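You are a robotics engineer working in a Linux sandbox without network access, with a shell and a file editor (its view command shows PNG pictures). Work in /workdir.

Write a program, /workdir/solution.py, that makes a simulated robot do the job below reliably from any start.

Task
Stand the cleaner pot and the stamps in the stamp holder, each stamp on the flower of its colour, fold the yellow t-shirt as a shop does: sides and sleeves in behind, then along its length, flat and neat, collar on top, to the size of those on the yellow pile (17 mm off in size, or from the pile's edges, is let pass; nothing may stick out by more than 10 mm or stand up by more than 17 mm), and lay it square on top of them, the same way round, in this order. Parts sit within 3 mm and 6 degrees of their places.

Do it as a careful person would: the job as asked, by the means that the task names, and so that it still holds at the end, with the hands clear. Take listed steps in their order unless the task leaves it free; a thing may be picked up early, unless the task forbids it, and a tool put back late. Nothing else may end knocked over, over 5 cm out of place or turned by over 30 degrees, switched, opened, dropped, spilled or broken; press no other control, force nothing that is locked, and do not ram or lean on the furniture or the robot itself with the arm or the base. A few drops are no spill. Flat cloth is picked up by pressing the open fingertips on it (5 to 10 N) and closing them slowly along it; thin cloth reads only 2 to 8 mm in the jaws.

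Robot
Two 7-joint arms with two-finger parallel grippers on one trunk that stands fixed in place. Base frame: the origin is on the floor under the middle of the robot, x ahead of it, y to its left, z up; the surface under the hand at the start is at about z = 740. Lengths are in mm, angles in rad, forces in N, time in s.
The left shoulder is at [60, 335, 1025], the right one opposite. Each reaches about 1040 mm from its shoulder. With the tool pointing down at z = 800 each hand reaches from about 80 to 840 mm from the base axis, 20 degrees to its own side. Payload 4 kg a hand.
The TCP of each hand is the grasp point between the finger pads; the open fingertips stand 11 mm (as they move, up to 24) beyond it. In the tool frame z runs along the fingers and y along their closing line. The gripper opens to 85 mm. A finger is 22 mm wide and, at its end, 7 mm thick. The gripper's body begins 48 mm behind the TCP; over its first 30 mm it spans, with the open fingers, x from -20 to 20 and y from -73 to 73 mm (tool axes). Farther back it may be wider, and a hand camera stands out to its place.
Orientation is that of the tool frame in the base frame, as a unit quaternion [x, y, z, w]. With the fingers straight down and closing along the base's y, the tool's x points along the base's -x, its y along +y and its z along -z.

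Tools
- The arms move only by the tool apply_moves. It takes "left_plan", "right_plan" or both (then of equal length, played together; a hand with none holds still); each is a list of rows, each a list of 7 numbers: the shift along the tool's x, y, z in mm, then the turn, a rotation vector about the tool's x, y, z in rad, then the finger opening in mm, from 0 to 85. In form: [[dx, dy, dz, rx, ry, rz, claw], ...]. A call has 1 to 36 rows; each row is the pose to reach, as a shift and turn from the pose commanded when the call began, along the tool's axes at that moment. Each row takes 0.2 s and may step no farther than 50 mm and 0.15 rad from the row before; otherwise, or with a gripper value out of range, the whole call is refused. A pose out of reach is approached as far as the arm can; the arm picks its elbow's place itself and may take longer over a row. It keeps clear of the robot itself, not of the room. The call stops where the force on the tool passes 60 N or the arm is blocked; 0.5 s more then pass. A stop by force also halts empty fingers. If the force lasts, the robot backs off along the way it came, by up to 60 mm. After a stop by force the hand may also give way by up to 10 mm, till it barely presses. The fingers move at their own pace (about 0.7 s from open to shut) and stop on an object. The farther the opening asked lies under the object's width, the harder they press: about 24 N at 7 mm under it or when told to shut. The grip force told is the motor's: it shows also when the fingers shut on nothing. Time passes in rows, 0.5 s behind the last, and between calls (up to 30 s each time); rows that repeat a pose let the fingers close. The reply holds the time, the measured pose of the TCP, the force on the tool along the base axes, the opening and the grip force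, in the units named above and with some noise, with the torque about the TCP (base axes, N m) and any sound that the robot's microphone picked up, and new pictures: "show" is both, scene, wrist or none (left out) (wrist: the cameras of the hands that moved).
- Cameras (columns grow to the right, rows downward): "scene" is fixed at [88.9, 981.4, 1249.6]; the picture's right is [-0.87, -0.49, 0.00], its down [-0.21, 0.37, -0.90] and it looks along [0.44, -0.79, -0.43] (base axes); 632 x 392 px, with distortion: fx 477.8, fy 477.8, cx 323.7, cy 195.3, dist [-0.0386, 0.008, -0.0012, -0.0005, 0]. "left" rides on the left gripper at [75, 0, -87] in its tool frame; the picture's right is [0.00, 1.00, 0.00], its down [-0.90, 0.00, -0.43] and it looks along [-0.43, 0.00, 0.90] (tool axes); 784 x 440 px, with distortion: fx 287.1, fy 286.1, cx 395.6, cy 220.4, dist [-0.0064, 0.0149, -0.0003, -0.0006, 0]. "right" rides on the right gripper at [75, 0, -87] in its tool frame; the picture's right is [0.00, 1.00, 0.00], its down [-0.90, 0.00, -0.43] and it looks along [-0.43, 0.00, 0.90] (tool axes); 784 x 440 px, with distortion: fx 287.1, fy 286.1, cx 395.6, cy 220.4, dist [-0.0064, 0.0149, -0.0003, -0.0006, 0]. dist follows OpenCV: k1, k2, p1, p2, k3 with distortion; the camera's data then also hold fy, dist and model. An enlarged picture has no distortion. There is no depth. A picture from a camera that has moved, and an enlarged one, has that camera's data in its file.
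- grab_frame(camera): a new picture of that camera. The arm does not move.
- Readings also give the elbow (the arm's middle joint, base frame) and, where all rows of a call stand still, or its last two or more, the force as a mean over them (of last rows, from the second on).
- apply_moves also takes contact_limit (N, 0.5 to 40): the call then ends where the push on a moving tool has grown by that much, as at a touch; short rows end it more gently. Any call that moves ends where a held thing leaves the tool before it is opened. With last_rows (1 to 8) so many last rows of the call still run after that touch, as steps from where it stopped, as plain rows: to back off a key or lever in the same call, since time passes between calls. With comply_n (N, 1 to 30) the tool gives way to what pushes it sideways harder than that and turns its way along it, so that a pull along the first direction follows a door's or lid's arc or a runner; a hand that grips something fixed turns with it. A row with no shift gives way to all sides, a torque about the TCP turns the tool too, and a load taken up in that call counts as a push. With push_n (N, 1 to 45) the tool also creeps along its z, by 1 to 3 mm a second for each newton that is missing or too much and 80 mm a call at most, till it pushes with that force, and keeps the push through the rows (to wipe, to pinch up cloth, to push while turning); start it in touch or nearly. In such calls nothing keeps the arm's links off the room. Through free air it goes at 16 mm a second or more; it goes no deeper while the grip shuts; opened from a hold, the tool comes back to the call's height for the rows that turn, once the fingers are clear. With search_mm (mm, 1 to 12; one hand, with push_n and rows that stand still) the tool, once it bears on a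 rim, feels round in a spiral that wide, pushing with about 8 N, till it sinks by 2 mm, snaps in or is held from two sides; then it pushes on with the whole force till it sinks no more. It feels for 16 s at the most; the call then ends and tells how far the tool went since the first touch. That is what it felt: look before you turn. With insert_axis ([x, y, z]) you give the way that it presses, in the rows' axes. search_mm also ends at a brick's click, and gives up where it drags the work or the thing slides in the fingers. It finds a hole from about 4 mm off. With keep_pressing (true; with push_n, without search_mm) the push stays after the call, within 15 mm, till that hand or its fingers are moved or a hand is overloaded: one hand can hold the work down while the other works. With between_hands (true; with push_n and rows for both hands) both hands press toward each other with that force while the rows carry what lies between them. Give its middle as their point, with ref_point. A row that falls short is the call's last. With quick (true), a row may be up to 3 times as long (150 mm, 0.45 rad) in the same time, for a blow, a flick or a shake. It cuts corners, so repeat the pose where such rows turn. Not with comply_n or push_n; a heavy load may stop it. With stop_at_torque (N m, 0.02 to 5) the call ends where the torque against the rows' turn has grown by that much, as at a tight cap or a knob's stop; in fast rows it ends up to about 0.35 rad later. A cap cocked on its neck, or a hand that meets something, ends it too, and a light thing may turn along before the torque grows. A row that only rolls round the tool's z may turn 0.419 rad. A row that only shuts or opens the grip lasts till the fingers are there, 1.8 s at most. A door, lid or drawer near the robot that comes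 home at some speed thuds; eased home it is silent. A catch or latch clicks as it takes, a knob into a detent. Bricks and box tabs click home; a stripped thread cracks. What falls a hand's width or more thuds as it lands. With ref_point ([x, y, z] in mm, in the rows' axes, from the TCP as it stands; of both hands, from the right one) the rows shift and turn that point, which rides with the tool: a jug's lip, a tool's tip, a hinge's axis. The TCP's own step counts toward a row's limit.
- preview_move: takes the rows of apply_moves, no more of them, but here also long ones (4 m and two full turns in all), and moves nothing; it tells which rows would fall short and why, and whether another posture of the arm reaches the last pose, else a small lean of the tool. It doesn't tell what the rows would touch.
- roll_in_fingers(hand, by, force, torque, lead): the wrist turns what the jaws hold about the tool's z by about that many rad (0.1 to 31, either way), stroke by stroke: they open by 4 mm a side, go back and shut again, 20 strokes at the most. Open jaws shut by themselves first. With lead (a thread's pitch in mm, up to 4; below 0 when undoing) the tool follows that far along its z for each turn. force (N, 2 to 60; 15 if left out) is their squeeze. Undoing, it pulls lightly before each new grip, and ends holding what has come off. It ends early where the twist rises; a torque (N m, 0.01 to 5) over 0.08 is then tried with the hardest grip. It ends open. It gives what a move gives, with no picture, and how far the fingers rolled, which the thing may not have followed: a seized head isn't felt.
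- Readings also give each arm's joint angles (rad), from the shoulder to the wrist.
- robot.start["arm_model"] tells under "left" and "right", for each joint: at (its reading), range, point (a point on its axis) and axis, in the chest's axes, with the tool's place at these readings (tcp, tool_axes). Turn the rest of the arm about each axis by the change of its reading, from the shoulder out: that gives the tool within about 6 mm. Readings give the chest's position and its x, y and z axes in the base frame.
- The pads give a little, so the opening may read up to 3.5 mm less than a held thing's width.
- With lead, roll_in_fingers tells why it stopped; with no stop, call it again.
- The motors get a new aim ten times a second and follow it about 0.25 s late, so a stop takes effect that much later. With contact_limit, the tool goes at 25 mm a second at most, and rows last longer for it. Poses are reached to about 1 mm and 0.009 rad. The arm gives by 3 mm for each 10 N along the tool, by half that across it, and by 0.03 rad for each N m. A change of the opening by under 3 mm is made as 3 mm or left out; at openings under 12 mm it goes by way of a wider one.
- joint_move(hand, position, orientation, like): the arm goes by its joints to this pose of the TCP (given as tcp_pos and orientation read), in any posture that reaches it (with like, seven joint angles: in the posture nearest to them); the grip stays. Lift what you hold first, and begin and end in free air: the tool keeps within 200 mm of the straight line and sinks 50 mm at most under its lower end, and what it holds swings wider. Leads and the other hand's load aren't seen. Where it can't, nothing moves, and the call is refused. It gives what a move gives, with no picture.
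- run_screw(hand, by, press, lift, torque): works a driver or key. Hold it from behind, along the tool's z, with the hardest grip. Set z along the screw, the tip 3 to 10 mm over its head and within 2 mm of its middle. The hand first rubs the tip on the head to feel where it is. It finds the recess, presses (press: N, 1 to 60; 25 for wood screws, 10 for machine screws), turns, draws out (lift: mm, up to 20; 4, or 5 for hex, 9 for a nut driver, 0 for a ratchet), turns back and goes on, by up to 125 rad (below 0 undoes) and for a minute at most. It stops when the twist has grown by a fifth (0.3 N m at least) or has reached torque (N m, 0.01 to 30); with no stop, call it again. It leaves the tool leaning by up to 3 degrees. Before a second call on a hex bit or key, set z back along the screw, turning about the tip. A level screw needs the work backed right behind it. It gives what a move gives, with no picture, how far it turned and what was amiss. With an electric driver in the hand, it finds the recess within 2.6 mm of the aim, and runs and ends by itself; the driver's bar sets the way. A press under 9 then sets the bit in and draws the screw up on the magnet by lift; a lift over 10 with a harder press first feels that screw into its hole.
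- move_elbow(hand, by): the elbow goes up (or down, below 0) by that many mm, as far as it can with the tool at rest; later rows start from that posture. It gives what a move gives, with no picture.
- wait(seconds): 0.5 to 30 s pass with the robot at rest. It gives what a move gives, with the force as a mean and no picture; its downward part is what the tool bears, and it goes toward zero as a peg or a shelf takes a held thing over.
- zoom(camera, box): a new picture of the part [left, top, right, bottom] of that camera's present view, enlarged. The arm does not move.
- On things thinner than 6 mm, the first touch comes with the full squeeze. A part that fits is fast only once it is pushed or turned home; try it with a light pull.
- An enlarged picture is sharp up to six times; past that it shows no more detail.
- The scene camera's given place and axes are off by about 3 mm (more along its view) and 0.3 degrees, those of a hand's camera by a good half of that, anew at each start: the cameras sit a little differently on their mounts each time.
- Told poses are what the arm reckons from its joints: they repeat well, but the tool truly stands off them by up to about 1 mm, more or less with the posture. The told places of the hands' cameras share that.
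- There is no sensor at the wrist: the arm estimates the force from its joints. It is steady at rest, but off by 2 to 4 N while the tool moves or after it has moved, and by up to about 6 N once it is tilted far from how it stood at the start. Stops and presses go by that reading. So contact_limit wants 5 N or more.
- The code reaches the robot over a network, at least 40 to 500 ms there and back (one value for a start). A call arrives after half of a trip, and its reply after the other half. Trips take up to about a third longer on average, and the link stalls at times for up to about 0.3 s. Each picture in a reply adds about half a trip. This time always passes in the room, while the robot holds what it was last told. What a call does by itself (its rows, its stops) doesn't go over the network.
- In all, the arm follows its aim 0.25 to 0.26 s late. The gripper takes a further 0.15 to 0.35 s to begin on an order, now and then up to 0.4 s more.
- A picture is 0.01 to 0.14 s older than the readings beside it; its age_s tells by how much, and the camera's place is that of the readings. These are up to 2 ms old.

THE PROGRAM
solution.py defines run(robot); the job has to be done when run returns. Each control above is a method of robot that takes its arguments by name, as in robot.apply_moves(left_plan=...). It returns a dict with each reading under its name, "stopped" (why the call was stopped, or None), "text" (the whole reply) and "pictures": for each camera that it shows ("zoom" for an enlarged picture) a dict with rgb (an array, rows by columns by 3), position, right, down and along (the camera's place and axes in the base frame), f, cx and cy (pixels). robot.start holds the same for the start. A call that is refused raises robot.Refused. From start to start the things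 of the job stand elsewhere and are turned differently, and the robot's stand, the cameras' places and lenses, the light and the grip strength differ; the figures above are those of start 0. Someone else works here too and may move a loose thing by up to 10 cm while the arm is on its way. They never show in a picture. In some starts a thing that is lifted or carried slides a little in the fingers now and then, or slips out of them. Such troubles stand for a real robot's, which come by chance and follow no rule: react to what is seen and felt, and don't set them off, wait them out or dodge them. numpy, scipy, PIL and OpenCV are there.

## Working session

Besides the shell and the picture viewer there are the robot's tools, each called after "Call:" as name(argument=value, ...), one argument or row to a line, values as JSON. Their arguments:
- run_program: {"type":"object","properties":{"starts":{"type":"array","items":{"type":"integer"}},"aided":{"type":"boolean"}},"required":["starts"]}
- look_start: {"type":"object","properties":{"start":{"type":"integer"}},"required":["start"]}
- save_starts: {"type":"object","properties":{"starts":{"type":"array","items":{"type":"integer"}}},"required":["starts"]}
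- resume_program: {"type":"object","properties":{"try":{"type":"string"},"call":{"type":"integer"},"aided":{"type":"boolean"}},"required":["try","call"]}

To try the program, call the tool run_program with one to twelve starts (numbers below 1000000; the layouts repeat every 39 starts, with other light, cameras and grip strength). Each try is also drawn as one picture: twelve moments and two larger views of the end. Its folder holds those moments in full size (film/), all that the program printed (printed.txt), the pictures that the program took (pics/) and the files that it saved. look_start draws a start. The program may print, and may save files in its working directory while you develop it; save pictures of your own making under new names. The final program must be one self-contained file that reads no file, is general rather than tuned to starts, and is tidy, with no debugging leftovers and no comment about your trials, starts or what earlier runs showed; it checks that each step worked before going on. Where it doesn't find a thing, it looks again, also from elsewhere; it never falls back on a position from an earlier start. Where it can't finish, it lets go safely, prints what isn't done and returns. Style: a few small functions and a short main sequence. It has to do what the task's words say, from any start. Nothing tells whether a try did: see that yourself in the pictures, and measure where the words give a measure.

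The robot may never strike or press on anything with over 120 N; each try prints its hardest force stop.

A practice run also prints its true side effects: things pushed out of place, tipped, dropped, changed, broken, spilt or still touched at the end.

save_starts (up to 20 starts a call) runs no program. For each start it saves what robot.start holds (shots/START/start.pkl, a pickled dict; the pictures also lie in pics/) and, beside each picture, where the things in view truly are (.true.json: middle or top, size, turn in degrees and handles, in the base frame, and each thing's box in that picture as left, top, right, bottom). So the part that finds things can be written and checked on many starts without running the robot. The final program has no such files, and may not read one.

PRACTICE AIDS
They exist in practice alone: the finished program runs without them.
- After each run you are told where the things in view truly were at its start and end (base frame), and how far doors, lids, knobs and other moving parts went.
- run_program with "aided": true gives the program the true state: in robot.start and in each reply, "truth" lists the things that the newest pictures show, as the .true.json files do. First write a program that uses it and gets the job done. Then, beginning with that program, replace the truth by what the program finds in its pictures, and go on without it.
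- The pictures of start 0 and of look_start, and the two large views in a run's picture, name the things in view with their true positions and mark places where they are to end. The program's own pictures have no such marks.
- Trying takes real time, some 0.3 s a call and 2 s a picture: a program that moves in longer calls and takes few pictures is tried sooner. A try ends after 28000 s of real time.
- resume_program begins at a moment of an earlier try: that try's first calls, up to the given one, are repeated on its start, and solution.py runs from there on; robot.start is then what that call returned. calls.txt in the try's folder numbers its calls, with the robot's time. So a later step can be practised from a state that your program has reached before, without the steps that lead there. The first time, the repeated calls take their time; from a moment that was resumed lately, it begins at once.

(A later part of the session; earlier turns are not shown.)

Call:
run_program(
  starts=[3027,3028,3029,3030,3031,3032,3033,3034,3035,3036,3037,3038],
)

```text
start 3027: the program ran to its end; ended at 557 s after 253 calls; force stops 0; side effects: none; picture: runs/051_start3027/film.png
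truly, at the start (base frame, mm): red fabric stamp middle [520.0, 453.0, 764.0], turned -102.0 degrees; blue fabric stamp middle [600.0, 160.0, 764.0], turned -142.0 degrees; green fabric stamp middle [507.0, 298.0, 764.0], turned -67.0 degrees; purple fabric stamp middle [648.0, 447.0, 764.0], turned -105.0 degrees; pink fabric stamp middle [464.0, 162.0, 764.0], turned -42.0 degrees; orange fabric stamp middle [579.0, 279.0, 764.0], turned -162.0 degrees; cleaner pot middle [929.0, -316.0, 769.0], turned 118.0 degrees; yellow t-shirt middle [676.0, -99.0, 742.0], its own corners (two of the hem, then the upper outer ends) [[421.0, 29.0, 742.0], [473.0, -300.0, 742.0], [829.0, -330.0, 743.0], [750.0, 168.0, 743.0]], the middle of its top edge [876.0, -67.0, 742.0], 100% lying open; stamp holder middle [721.0, 300.0, 751.0], turned -90.0 degrees
truly, at the end (base frame, mm): red fabric stamp middle [655.0, 358.0, 777.0], turned -91.0 degrees; blue fabric stamp middle [655.0, 301.0, 777.0], turned -90.0 degrees; green fabric stamp middle [655.0, 243.0, 777.0], turned -90.0 degrees; purple fabric stamp middle [722.0, 358.0, 777.0], turned -90.0 degrees; pink fabric stamp middle [722.0, 300.0, 777.0], turned -90.0 degrees; orange fabric stamp middle [720.0, 243.0, 777.0], turned -90.0 degrees; cleaner pot middle [783.0, 299.0, 782.0], turned -125.0 degrees; yellow t-shirt middle [639.0, -479.0, 792.0], its own corners (two of the hem, then the upper outer ends) [[737.0, -466.0, 788.0], [703.0, -537.0, 792.0], [678.0, -461.0, 788.0], [671.0, -531.0, 796.0]], the middle of its top edge [744.0, -526.0, 783.0], 29% lying open; folded yellow t-shirt middle [637.0, -485.0, 771.0], turned -115.0 degrees; folded yellow t-shirt middle [630.0, -487.0, 750.0], turned -118.0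 degrees
Done.

start 3028: the program ran to its end; ended at 519 s after 251 calls; force stops 0; side effects: none; picture: runs/051_start3028/film.png
truly, at the start (base frame, mm): red fabric stamp middle [426.0, 487.0, 764.0], turned -59.0 degrees; blue fabric stamp middle [492.0, 271.0, 764.0], turned -100.0 degrees; green fabric stamp middle [441.0, 415.0, 764.0], turned -58.0 degrees; purple fabric stamp middle [607.0, 534.0, 764.0], turned -73.0 degrees; pink fabric stamp middle [468.0, 336.0, 764.0], turned -56.0 degrees; orange fabric stamp middle [531.0, 434.0, 764.0], turned -105.0 degrees; cleaner pot middle [742.0, -409.0, 769.0], turned 43.0 degrees; yellow t-shirt middle [618.0, -34.0, 742.0], its own corners (two of the hem, then the upper outer ends) [[362.0, 91.0, 742.0], [418.0, -237.0, 742.0], [774.0, -263.0, 743.0], [688.0, 234.0, 743.0]], the middle of its top edge [818.0, 0.0, 742.0], 100% lying open; stamp holder middle [671.0, 400.0, 751.0], turned -90.0 degrees; folded yellow t-shirt middle [558.0, -375.0, 771.0], turned -78.0 degrees
truly, at the end (base frame, mm): red fabric stamp middle [605.0, 459.0, 777.0], turned -90.0 degrees; blue fabric stamp middle [606.0, 400.0, 777.0], turned -89.0 degrees; green fabric stamp middle [605.0, 343.0, 777.0], turned -90.0 degrees; purple fabric stamp middle [671.0, 458.0, 777.0], turned -90.0 degrees; pink fabric stamp middle [671.0, 401.0, 777.0], turned -90.0 degrees; orange fabric stamp middle [671.0, 341.0, 777.0], turned -90.0 degrees; cleaner pot middle [733.0, 400.0, 782.0], turned 128.0 degrees; yellow t-shirt middle [557.0, -374.0, 791.0], its own corners (two of the hem, then the upper outer ends) [[626.0, -317.0, 791.0], [643.0, -397.0, 790.0], [587.0, -326.0, 794.0], [617.0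, -403.0, 795.0]], the middle of its top edge [670.0, -341.0, 783.0], 30% lying open; folded yellow t-shirt middle [558.0, -375.0, 771.0], turned -78.0 degrees; folded yellow t-shirt middle [560.0, -377.0, 750.0], turned -81.0 degrees; stamp holder middle [671.0, 400.0, 751.0], turned -90.0 degrees
Done.

start 3029: the program ran to its end; ended at 599 s after 308 calls; force stops 0; side effects: none; picture: runs/051_start3029/film.png
truly, at the start (base frame, mm): red fabric stamp middle [304.0, 340.0, 764.0], turned -99.0 degrees; blue fabric stamp middle [324.0, 111.0, 764.0], turned -115.0 degrees; green fabric stamp middle [320.0, 259.0, 764.0], turned 100.0 degrees; purple fabric stamp middle [391.0, 331.0, 764.0], turned -127.0 degrees; pink fabric stamp middle [338.0, 189.0, 764.0], turned -89.0 degrees; orange fabric stamp middle [405.0, 170.0, 764.0], turned -125.0 degrees; cleaner pot middle [737.0, -404.0, 769.0], turned -86.0 degrees; yellow t-shirt middle [526.0, -149.0, 742.0], its own corners (two of the hem, then the upper outer ends) [[271.0, -21.0, 742.0], [323.0, -350.0, 742.0], [679.0, -380.0, 743.0], [600.0, 118.0, 743.0]], the middle of its top edge [726.0, -117.0, 742.0], 100% lying open; stamp holder middle [571.0, 250.0, 751.0], turned -90.0 degrees; leaflet middle [813.0, 281.0, 873.0], turned -95.0 degrees; folded yellow t-shirt middle [427.0, -479.0, 771.0], turned -99.0 degrees; folded yellow t-shirt middle [424.0, -492.0, 750.0], turned -102.0 degrees
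truly, at the end (base frame, mm): red fabric stamp middle [505.0, 307.0, 777.0], turned -90.0 degrees; blue fabric stamp middle [504.0, 250.0, 777.0], turned -90.0 degrees; green fabric stamp middle [505.0, 192.0, 777.0], turned 90.0 degrees; purple fabric stamp middle [570.0, 308.0, 777.0], turned -90.0 degrees; pink fabric stamp middle [571.0, 250.0, 777.0], turned -90.0 degrees; orange fabric stamp middle [571.0, 192.0, 777.0], turned -90.0 degrees; cleaner pot middle [632.0, 250.0, 782.0], turned 9.0 degrees; yellow t-shirt middle [421.0, -476.0, 793.0], its own corners (two of the hem, then the upper outer ends) [[516.0, -438.0, 788.0], [493.0, -506.0, 788.0], [466.0, -430.0, 790.0], [452.0, -528.0, 802.0]], the middle of its top edge [537.0, -487.0, 783.0], 29% lying open; folded yellow t-shirt middle [427.0, -479.0, 771.0], turned -99.0 degrees; folded yellow t-shirt middle [424.0, -492.0, 750.0], turned -102.0 degrees; stamp holder middle [570.0, 250.0, 751.0], turned -90.0 degrees
Done.

start 3030: the program ran to its end; ended at 477 s after 246 calls; force stops 0; side effects: none; picture: runs/051_start3030/film.png
truly, at the start (base frame, mm): red fabric stamp middle [409.0, 368.0, 764.0], turned -95.0 degrees; blue fabric stamp middle [593.0, 109.0, 764.0], turned -2.0 degrees; green fabric stamp middle [410.0, 286.0, 764.0], turned 148.0 degrees; purple fabric stamp middle [594.0, 399.0, 764.0], turned -85.0 degrees; pink fabric stamp middle [398.0, 151.0, 764.0], turned -22.0 degrees; orange fabric stamp middle [533.0, 261.0, 764.0], turned -65.0 degrees; cleaner pot middle [865.0, -454.0, 769.0], turned 108.0 degrees; yellow t-shirt middle [626.0, -149.0, 742.0], its own corners (two of the hem, then the upper outer ends) [[371.0, -21.0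, 742.0], [423.0, -350.0, 742.0], [779.0, -381.0, 743.0], [700.0, 118.0, 743.0]], the middle of its top edge [826.0, -117.0, 742.0], 100% lying open; stamp holder middle [671.0, 250.0, 751.0], turned -90.0 degrees
truly, at the end (base frame, mm): red fabric stamp middle [606.0, 308.0, 777.0], turned -90.0 degrees; blue fabric stamp middle [606.0, 251.0, 777.0], turned -90.0 degrees; green fabric stamp middle [605.0, 193.0, 777.0], turned 90.0 degrees; purple fabric stamp middle [672.0, 308.0, 777.0], turned -89.0 degrees; pink fabric stamp middle [672.0, 251.0, 777.0], turned -90.0 degrees; orange fabric stamp middle [671.0, 192.0, 777.0], turned -90.0 degrees; cleaner pot middle [733.0, 250.0, 782.0], turned -99.0 degrees; yellow t-shirt middle [571.0, -557.0, 792.0], its own corners (two of the hem, then the upper outer ends) [[658.0, -545.0, 789.0], [636.0, -615.0, 791.0], [615.0, -535.0, 789.0], [603.0, -610.0, 795.0]], the middle of its top edge [683.0, -601.0, 778.0], 30% lying open; folded yellow t-shirt middle [571.0, -553.0, 771.0], turned -108.0 degrees; folded yellow t-shirt middle [566.0, -559.0, 750.0], turned -111.0 degrees
Done.

start 3031: the program ran to its end; ended at 516 s after 269 calls; force stops 0; side effects: none; picture: runs/051_start3031/film.png
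truly, at the start (base frame, mm): red fabric stamp middle [493.0, 490.0, 764.0], turned -74.0 degrees; blue fabric stamp middle [552.0, 140.0, 764.0], turned -121.0 degrees; green fabric stamp middle [560.0, 472.0, 764.0], turned -161.0 degrees; purple fabric stamp middle [626.0, 496.0, 764.0], turned 28.0 degrees; pink fabric stamp middle [491.0, 304.0, 764.0], turned -63.0 degrees; orange fabric stamp middle [528.0, 370.0, 764.0], turned -75.0 degrees; cleaner pot middle [815.0, -393.0, 769.0], turned 60.0 degrees; yellow t-shirt middle [676.0, -49.0, 742.0], its own corners (two of the hem, then the upper outer ends) [[421.0, 79.0, 742.0], [473.0, -250.0, 742.0], [829.0, -281.0, 743.0], [750.0, 218.0, 743.0]], the middle of its top edge [876.0, -17.0, 742.0], 100% lying open; stamp holder middle [721.0, 350.0, 751.0], turned -90.0 degrees
truly, at the end (base frame, mm): red fabric stamp middle [654.0, 409.0, 777.0], turned -90.0 degrees; blue fabric stamp middle [653.0, 350.0, 777.0], turned -90.0 degrees; green fabric stamp middle [653.0, 293.0, 777.0], turned -90.0 degrees; purple fabric stamp middle [719.0, 409.0, 777.0], turned 90.0 degrees; pink fabric stamp middle [720.0, 350.0, 777.0], turned -90.0 degrees; orange fabric stamp middle [720.0, 292.0, 777.0], turned -90.0 degrees; cleaner pot middle [781.0, 351.0, 782.0], turned 136.0 degrees; yellow t-shirt middle [574.0, -488.0, 792.0], its own corners (two of the hem, then the upper outer ends) [[665.0, -457.0, 787.0], [650.0, -542.0, 791.0], [601.0, -478.0, 787.0], [621.0, -524.0, 796.0]], the middle of its top edge [690.0, -495.0, 783.0], 30% lying open; folded yellow t-shirt middle [579.0, -487.0, 771.0], turned -91.0 degrees; folded yellow t-shirt middle [578.0, -497.0, 750.0], turned -93.0 degrees
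Done.

start 3032: the program ran to its end; ended at 500 s after 283 calls; force stops 0; side effects: none; picture: runs/051_start3032/film.png
truly, at the start (base frame, mm): red fabric stamp middle [313.0, 452.0, 764.0], turned -94.0 degrees; blue fabric stamp middle [477.0, 180.0, 764.0], turned -172.0 degrees; green fabric stamp middle [309.0, 359.0, 764.0], turned -51.0 degrees; purple fabric stamp middle [373.0, 429.0, 764.0], turned -85.0 degrees; pink fabric stamp middle [398.0, 277.0, 764.0], turned 71.0 degrees; orange fabric stamp middle [302.0, 279.0, 764.0], turned -124.0 degrees; cleaner pot middle [711.0, -369.0, 769.0], turned -15.0 degrees; yellow t-shirt middle [526.0, -49.0, 742.0], its own corners (two of the hem, then the upper outer ends) [[271.0, 79.0, 742.0], [323.0, -250.0, 742.0], [679.0, -280.0, 743.0], [600.0, 218.0, 743.0]], the middle of its top edge [726.0, -17.0, 742.0], 100% lying open; stamp holder middle [571.0, 350.0, 751.0], turned -90.0 degrees; leaflet middle [853.0, 321.0, 873.0], turned -90.0 degrees
truly, at the end (base frame, mm): red fabric stamp middle [504.0, 407.0, 777.0], turned -90.0 degrees; blue fabric stamp middle [505.0, 349.0, 777.0], turned -90.0 degrees; green fabric stamp middle [504.0, 293.0, 777.0], turned -90.0 degrees; purple fabric stamp middle [571.0, 408.0, 777.0], turned -90.0 degrees; pink fabric stamp middle [571.0, 349.0, 777.0], turned 90.0 degrees; orange fabric stamp middle [571.0, 292.0, 777.0], turned -90.0 degrees; cleaner pot middle [632.0, 350.0, 782.0], turned 85.0 degrees; yellow t-shirt middle [440.0, -471.0, 792.0], its own corners (two of the hem, then the upper outer ends) [[502.0, -405.0, 788.0], [530.0, -492.0, 791.0], [436.0, -450.0, 788.0], [508.0, -484.0, 795.0]], the middle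 of its top edge [561.0, -442.0, 775.0], 31% lying open; folded yellow t-shirt middle [438.0, -466.0, 771.0], turned -73.0 degrees; folded yellow t-shirt middle [440.0, -470.0, 750.0], turned -75.0 degrees; stamp holder middle [570.0, 350.0, 751.0], turned -90.0 degrees
Done.

start 3033: the program ran to its end; ended at 466 s after 257 calls; force stops 0; side effects: none; picture: runs/051_start3033/film.png
truly, at the start (base frame, mm): red fabric stamp middle [482.0, 420.0, 764.0], turned -46.0 degrees; blue fabric stamp middle [551.0, 136.0, 764.0], turned -139.0 degrees; green fabric stamp middle [546.0, 202.0, 764.0], turned 36.0 degrees; purple fabric stamp middle [577.0, 422.0, 764.0], turned 128.0 degrees; pink fabric stamp middle [486.0, 132.0, 764.0], turned -98.0 degrees; orange fabric stamp middle [562.0, 296.0, 764.0], turned -101.0 degrees; cleaner pot middle [823.0, -468.0, 769.0], turned -53.0 degrees; yellow t-shirt middle [662.0, -113.0, 742.0], its own corners (two of the hem, then the upper outer ends) [[407.0, 15.0, 742.0], [459.0, -314.0, 742.0], [815.0, -344.0, 743.0], [736.0, 154.0, 743.0]], the middle of its top edge [862.0, -81.0, 742.0], 100% lying open; stamp holder middle [721.0, 300.0, 751.0], turned -90.0 degrees; folded yellow t-shirt middle [595.0, -472.0, 771.0], turned -87.0 degrees; folded yellow t-shirt middle [595.0, -479.0, 750.0], turned -90.0 degrees
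truly, at the end (base frame, mm): red fabric stamp middle [656.0, 359.0, 777.0], turned -90.0 degrees; blue fabric stamp middle [655.0, 301.0, 777.0], turned -90.0 degrees; green fabric stamp middle [655.0, 242.0, 777.0], turned 90.0 degrees; purple fabric stamp middle [721.0, 359.0, 777.0], turned 90.0 degrees; pink fabric stamp middle [721.0, 301.0, 777.0], turned -90.0 degrees; orange fabric stamp middle [721.0, 243.0, 777.0], turned -90.0 degrees; cleaner pot middle [783.0, 301.0, 782.0], turned 22.0 degrees; yellow t-shirt middle [588.0, -478.0, 792.0], its own corners (two of the hem, then the upper outer ends) [[675.0, -442.0, 790.0], [673.0, -509.0, 792.0], [604.0, -440.0, 790.0], [633.0, -522.0, 795.0]], the middle of its top edge [700.0, -481.0, 783.0], 27% lying open; folded yellow t-shirt middle [595.0, -472.0, 771.0], turned -87.0 degrees; folded yellow t-shirt middle [595.0, -479.0, 750.0], turned -90.0 degrees
Done.

start 3034: the program ran to its end; ended at 482 s after 251 calls; force stops 0; side effects: none; picture: runs/051_start3034/film.png
truly, at the start (base frame, mm): red fabric stamp middle [515.0, 540.0, 764.0], turned -99.0 degrees; blue fabric stamp middle [511.0, 215.0, 764.0], turned -176.0 degrees; green fabric stamp middle [380.0, 421.0, 764.0], turned -57.0 degrees; purple fabric stamp middle [460.0, 473.0, 764.0], turned -98.0 degrees; pink fabric stamp middle [423.0, 241.0, 764.0], turned -39.0 degrees; orange fabric stamp middle [470.0, 375.0, 764.0], turned -89.0 degrees; cleaner pot middle [741.0, -306.0, 769.0], turned 173.0 degrees; yellow t-shirt middle [576.0, 1.0, 742.0], its own corners (two of the hem, then the upper outer ends) [[321.0, 129.0, 742.0], [373.0, -200.0, 742.0], [729.0, -230.0, 743.0], [650.0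, 268.0, 743.0]], the middle of its top edge [776.0, 33.0, 742.0], 100% lying open; stamp holder middle [621.0, 400.0, 751.0], turned -90.0 degrees; folded yellow t-shirt middle [501.0, -329.0, 771.0], turned -75.0 degrees; folded yellow t-shirt middle [504.0, -331.0, 750.0], turned -78.0 degrees
truly, at the end (base frame, mm): red fabric stamp middle [555.0, 459.0, 777.0], turned -90.0 degrees; blue fabric stamp middle [555.0, 400.0, 777.0], turned -90.0 degrees; green fabric stamp middle [555.0, 341.0, 777.0], turned -90.0 degrees; purple fabric stamp middle [622.0, 458.0, 777.0], turned -91.0 degrees; pink fabric stamp middle [622.0, 400.0, 777.0], turned -90.0 degrees; orange fabric stamp middle [622.0, 342.0, 777.0], turned -90.0 degrees; cleaner pot middle [682.0, 400.0, 782.0], turned -124.0 degrees; yellow t-shirt middle [499.0, -322.0, 792.0], its own corners (two of the hem, then the upper outer ends) [[567.0, -265.0, 788.0], [579.0, -329.0, 791.0], [525.0, -274.0, 790.0], [558.0, -350.0, 796.0]], the middle of its top edge [617.0, -291.0, 779.0], 29% lying open; folded yellow t-shirt middle [502.0, -329.0, 771.0], turned -75.0 degrees; folded yellow t-shirt middle [504.0, -331.0, 750.0], turned -78.0 degrees; stamp holder middle [621.0, 400.0, 751.0], turned -90.0 degrees
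Done.

start 3035: the program ran to its end; ended at 510 s after 269 calls; force stops 0; side effects: none; picture: runs/051_start3035/film.png
truly, at the start (base frame, mm): red fabric stamp middle [413.0, 539.0, 764.0], turned -47.0 degrees; blue fabric stamp middle [415.0, 200.0, 764.0], turned -135.0 degrees; green fabric stamp middle [477.0, 320.0, 764.0], turned -46.0 degrees; purple fabric stamp middle [565.0, 554.0, 764.0], turned -4.0 degrees; pink fabric stamp middle [408.0, 313.0, 764.0], turned -49.0 degrees; orange fabric stamp middle [363.0, 383.0, 764.0], turned -133.0 degrees; cleaner pot middle [804.0, -182.0, 769.0], turned 26.0 degrees; yellow t-shirt middle [576.0, 1.0, 742.0], its own corners (two of the hem, then the upper outer ends) [[321.0, 129.0, 742.0], [373.0, -200.0, 742.0], [729.0, -230.0, 743.0], [650.0, 268.0, 743.0]], the middle of its top edge [776.0, 33.0, 742.0], 100% lying open; stamp holder middle [621.0, 400.0, 751.0], turned -90.0 degrees; folded yellow t-shirt middle [471.0, -427.0, 771.0], turned -90.0 degrees; leaflet middle [861.0, 448.0, 873.0], turned -84.0 degrees; folded yellow t-shirt middle [470.0, -437.0, 750.0], turned -93.0 degrees
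truly, at the end (base frame, mm): red fabric stamp middle [556.0, 460.0, 777.0], turned -90.0 degrees; blue fabric stamp middle [557.0, 401.0, 777.0], turned -90.0 degrees; green fabric stamp middle [555.0, 344.0, 777.0], turned -90.0 degrees; purple fabric stamp middle [623.0, 459.0, 777.0], turned -90.0 degrees; pink fabric stamp middle [621.0, 402.0, 777.0], turned -90.0 degrees; orange fabric stamp middle [621.0, 342.0, 777.0], turned -90.0 degrees; cleaner pot middle [684.0, 399.0, 782.0], turned 151.0 degrees; yellow t-shirt middle [470.0, -421.0, 791.0], its own corners (two of the hem, then the upper outer ends) [[558.0, -371.0, 790.0], [555.0, -463.0, 791.0], [494.0, -413.0, 786.0], [516.0, -451.0, 796.0]], the middle of its top edge [591.0, -422.0, 783.0], 30% lying open; folded yellow t-shirt middle [471.0, -427.0, 771.0], turned -90.0 degrees; folded yellow t-shirt middle [470.0, -437.0, 750.0], turned -93.0 degrees; stamp holder middle [621.0, 401.0, 751.0], turned -90.0 degrees
Done.

start 3036: the program ran to its end; ended at 542 s after 263 calls; force stops 0; side effects: none; picture: runs/051_start3036/film.png
truly, at the start (base frame, mm): red fabric stamp middle [472.0, 506.0, 764.0], turned -71.0 degrees; blue fabric stamp middle [503.0, 222.0, 764.0], turned -122.0 degrees; green fabric stamp middle [429.0, 397.0, 764.0], turned -68.0 degrees; purple fabric stamp middle [537.0, 441.0, 764.0], turned -118.0 degrees; pink fabric stamp middle [397.0, 234.0, 764.0], turned 34.0 degrees; orange fabric stamp middle [541.0, 285.0, 764.0], turned -80.0 degrees; cleaner pot middle [780.0, -434.0, 769.0], turned -128.0 degrees; yellow t-shirt middle [626.0, -49.0, 742.0], its own corners (two of the hem, then the upper outer ends) [[371.0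, 79.0, 742.0], [423.0, -250.0, 742.0], [779.0, -281.0, 743.0], [700.0, 218.0, 743.0]], the middle of its top edge [826.0, -17.0, 742.0], 100% lying open; stamp holder middle [671.0, 350.0, 751.0], turned -90.0 degrees; leaflet middle [904.0, 327.0, 873.0], turned -89.0 degrees
truly, at the end (base frame, mm): red fabric stamp middle [606.0, 408.0, 777.0], turned -90.0 degrees; blue fabric stamp middle [605.0, 350.0, 777.0], turned -90.0 degrees; green fabric stamp middle [607.0, 292.0, 777.0], turned -91.0 degrees; purple fabric stamp middle [673.0, 408.0, 777.0], turned -90.0 degrees; pink fabric stamp middle [672.0, 349.0, 777.0], turned 90.0 degrees; orange fabric stamp middle [671.0, 292.0, 777.0], turned -90.0 degrees; cleaner pot middle [734.0, 350.0, 782.0], turned -40.0 degrees; yellow t-shirt middle [579.0, -480.0, 792.0], its own corners (two of the hem, then the upper outer ends) [[626.0, -406.0, 788.0], [660.0, -470.0, 791.0], [585.0, -436.0, 789.0], [642.0, -485.0, 797.0]], the middle of its top edge [678.0, -415.0, 770.0], 30% lying open; folded yellow t-shirt middle [574.0, -480.0, 771.0], turned -60.0 degrees; folded yellow t-shirt middle [576.0, -491.0, 750.0], turned -63.0 degrees; stamp holder middle [671.0, 350.0, 751.0], turned -90.0 degrees
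Done.

start 3037: the program ran to its end; ended at 514 s after 254 calls; force stops 0; side effects: none; picture: runs/051_start3037/film.png
truly, at the start (base frame, mm): red fabric stamp middle [330.0, 434.0, 764.0], turned -86.0 degrees; blue fabric stamp middle [376.0, 99.0, 764.0], turned -106.0 degrees; green fabric stamp middle [322.0, 360.0, 764.0], turned -38.0 degrees; purple fabric stamp middle [417.0, 427.0, 764.0], turned -97.0 degrees; pink fabric stamp middle [391.0, 185.0, 764.0], turned 145.0 degrees; orange fabric stamp middle [404.0, 310.0, 764.0], turned -108.0 degrees; cleaner pot middle [750.0, -382.0, 769.0], turned 77.0 degrees; yellow t-shirt middle [526.0, -99.0, 742.0], its own corners (two of the hem, then the upper outer ends) [[271.0, 29.0, 742.0], [323.0, -300.0, 742.0], [679.0, -330.0, 743.0], [600.0, 168.0, 743.0]], the middle of its top edge [726.0, -67.0, 742.0], 100% lying open; stamp holder middle [571.0, 300.0, 751.0], turned -90.0 degrees; leaflet middle [879.0, 289.0, 873.0], turned -87.0 degrees
truly, at the end (base frame, mm): red fabric stamp middle [505.0, 358.0, 777.0], turned -90.0 degrees; blue fabric stamp middle [505.0, 300.0, 777.0], turned -90.0 degrees; green fabric stamp middle [505.0, 243.0, 777.0], turned -90.0 degrees; purple fabric stamp middle [571.0, 359.0, 777.0], turned -90.0 degrees; pink fabric stamp middle [571.0, 300.0, 777.0], turned 90.0 degrees; orange fabric stamp middle [571.0, 243.0, 777.0], turned -90.0 degrees; cleaner pot middle [632.0, 300.0, 782.0], turned 156.0 degrees; yellow t-shirt middle [473.0, -424.0, 792.0], its own corners (two of the hem, then the upper outer ends) [[565.0, -404.0, 789.0], [553.0, -474.0, 791.0], [511.0, -398.0, 788.0], [507.0, -481.0, 800.0]], the middle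 of its top edge [587.0, -440.0, 783.0], 28% lying open; folded yellow t-shirt middle [480.0, -421.0, 771.0], turned -99.0 degrees; folded yellow t-shirt middle [476.0, -435.0, 750.0], turned -101.0 degrees; stamp holder middle [570.0, 300.0, 751.0], turned -90.0 degrees
Done.

start 3038: the program ran to its end; ended at 571 s after 276 calls; force stops 0; side effects: none; picture: runs/051_start3038/film.png
truly, at the start (base frame, mm): red fabric stamp middle [410.0, 354.0, 764.0], turned -103.0 degrees; blue fabric stamp middle [418.0, 78.0, 764.0], turned -108.0 degrees; green fabric stamp middle [523.0, 180.0, 764.0], turned -25.0 degrees; purple fabric stamp middle [484.0, 320.0, 764.0], turned -63.0 degrees; pink fabric stamp middle [422.0, 177.0, 764.0], turned -81.0 degrees; orange fabric stamp middle [527.0, 241.0, 764.0], turned -99.0 degrees; cleaner pot middle [881.0, -429.0, 769.0], turned 101.0 degrees; yellow t-shirt middle [626.0, -149.0, 742.0], its own corners (two of the hem, then the upper outer ends) [[371.0, -21.0, 742.0], [423.0, -350.0, 742.0], [779.0, -381.0, 743.0], [700.0, 118.0, 743.0]], the middle of its top edge [826.0, -117.0, 742.0], 100% lying open; stamp holder middle [671.0, 250.0, 751.0], turned -90.0 degrees
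truly, at the end (base frame, mm): red fabric stamp middle [606.0, 308.0, 777.0], turned -90.0 degrees; blue fabric stamp middle [606.0, 250.0, 777.0], turned -90.0 degrees; green fabric stamp middle [606.0, 192.0, 777.0], turned -90.0 degrees; purple fabric stamp middle [672.0, 309.0, 777.0], turned -90.0 degrees; pink fabric stamp middle [672.0, 251.0, 777.0], turned -90.0 degrees; orange fabric stamp middle [672.0, 193.0, 777.0], turned -90.0 degrees; cleaner pot middle [734.0, 250.0, 782.0], turned -179.0 degrees; yellow t-shirt middle [553.0, -600.0, 793.0], its own corners (two of the hem, then the upper outer ends) [[621.0, -533.0, 785.0], [643.0, -590.0, 794.0], [526.0, -600.0, 792.0], [613.0, -614.0, 796.0]], the middle of its top edge [658.0, -551.0, 783.0], 29% lying open; folded yellow t-shirt middle [560.0, -592.0, 771.0], turned -64.0 degrees; folded yellow t-shirt middle [562.0, -602.0, 750.0], turned -67.0 degrees
Done.
```

```bash
cd /workdir && mkdir -p dev_ctx10 && cp dev/lib.py dev/vis.py dev/task1.py dev/task2.py solution.py dev_ctx10/ && python3 dev/fin.py 051 | cut -c1-200; cat dev/fin.py
```

```text
051_start3027 [ 638. -483.] -26 edges [12.  2.  4. 10.] print 0.77 [-51.   0.] 0
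051_start3028 [ 560. -374.] 12 edges [10.  4. -4.  6.] print 0.83 [-49.   3.] 4
051_start3029 [ 427. -476.] -8 edges [10. -0. -0.  2.] print 0.79 [-55.  -4.] 4
051_start3030 [ 572. -550.] -16 edges [13.  4. -8. -5.] print 0.79 [-48.  -1.] 0
051_start3031 [ 582. -486.] 0 edges [ 6. -0. -9. -0.] print 0.75 [-53.  10.] -8
051_start3032 [ 437. -464.] 18 edges [ 12.   5. -11.  -3.] print 0.8 [-49.  -2.] 0
051_start3033 [ 596. -471.] 3 edges [ 6. -4. -8. -8.] print 0.74 [-58.  -2.] -6
051_start3034 [ 502. -324.] 15 edges [8. 6. 8. 7.] print 0.81 [-50.   8.] 4
051_start3035 [ 474. -426.] 0 edges [14.  5. -4. 12.] print 0.8 [-54.  13.] 0
051_start3036 [ 575. -477.] 30 edges [12.  7. -5.  3.] print 0.81 [-41.  -2.] 0
051_start3037 [ 481. -420.] -8 edges [ 8. -4. -5. -5.] print 0.8 [-58.   3.] 0
051_start3038 [ 557. -591.] 26 edges [ 8. -7. -5. -7.] print 0.76 [-63.  -3.] 0
"""fin.py RUN [starts]: ortho of the last pile picture of final-build runs, with the pile box as last fitted"""
exec(open('/workdir/dev/fp.py').read())
def final(run):
    P=pics(run,'right'); before,after=cam_of(run,P[-2]),cam_of(run,P[-1])
    near=Place(np.r_[(before['position']+360*(before['along']-0.25*before['down']))[:2],775],0)
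    pile=fit_pile(before,near)
    return pile,before,after
if __name__=='__main__':
    ims=[]
    for d in sorted(glob.glob(f'/workdir/runs/{sys.argv[1]}_*')):
        run=os.path.basename(d)
        if sys.argv[2:] and run.split('start')[1] not in sys.argv[2:]: continue
        pile,before,cam=final(run)
        if pile is None: print(run,'no pile'); continue
        top=pile.moved(z=22); pl=Plan(cam,top,(150,130),1)
        cl=Cloth(cloth_points(Plan(cam, top, (170, 150), 1)), top); s,fl=fit_print(Plan(cam, top.moved(-60), (80, 80), 1), range(-12, 13, 2))
        print(run,pile()[:2].round(),round(pile.angle),'edges',(np.r_[cl.span(0), cl.span(1)] - np.outer(PILE, (-0.5, 0.5)).ravel()).round(),'print',round(s,2),top.local(fl()).round(),round(fl.angle-top.angle))
        im=(np.clip(pl.rgb,0,1)*255).astype(np.uint8)[::-1,::-1].copy(); cv2.rectangle(im,(130-94,150-114),(130+94,150+114),(255,0,0),1)
        cv2.putText(im,run.split('start')[1],(3,14),0,.5,(255,255,255),1); ims.append(im)
    n=min(len(ims),4); ims+=[ims[0]*0]*(-len(ims)%n)
    Image.fromarray(np.vstack([np.hstack(ims[i:i+n]) for i in range(0,len(ims),n)])).save('/workdir/viz/s.png')
```

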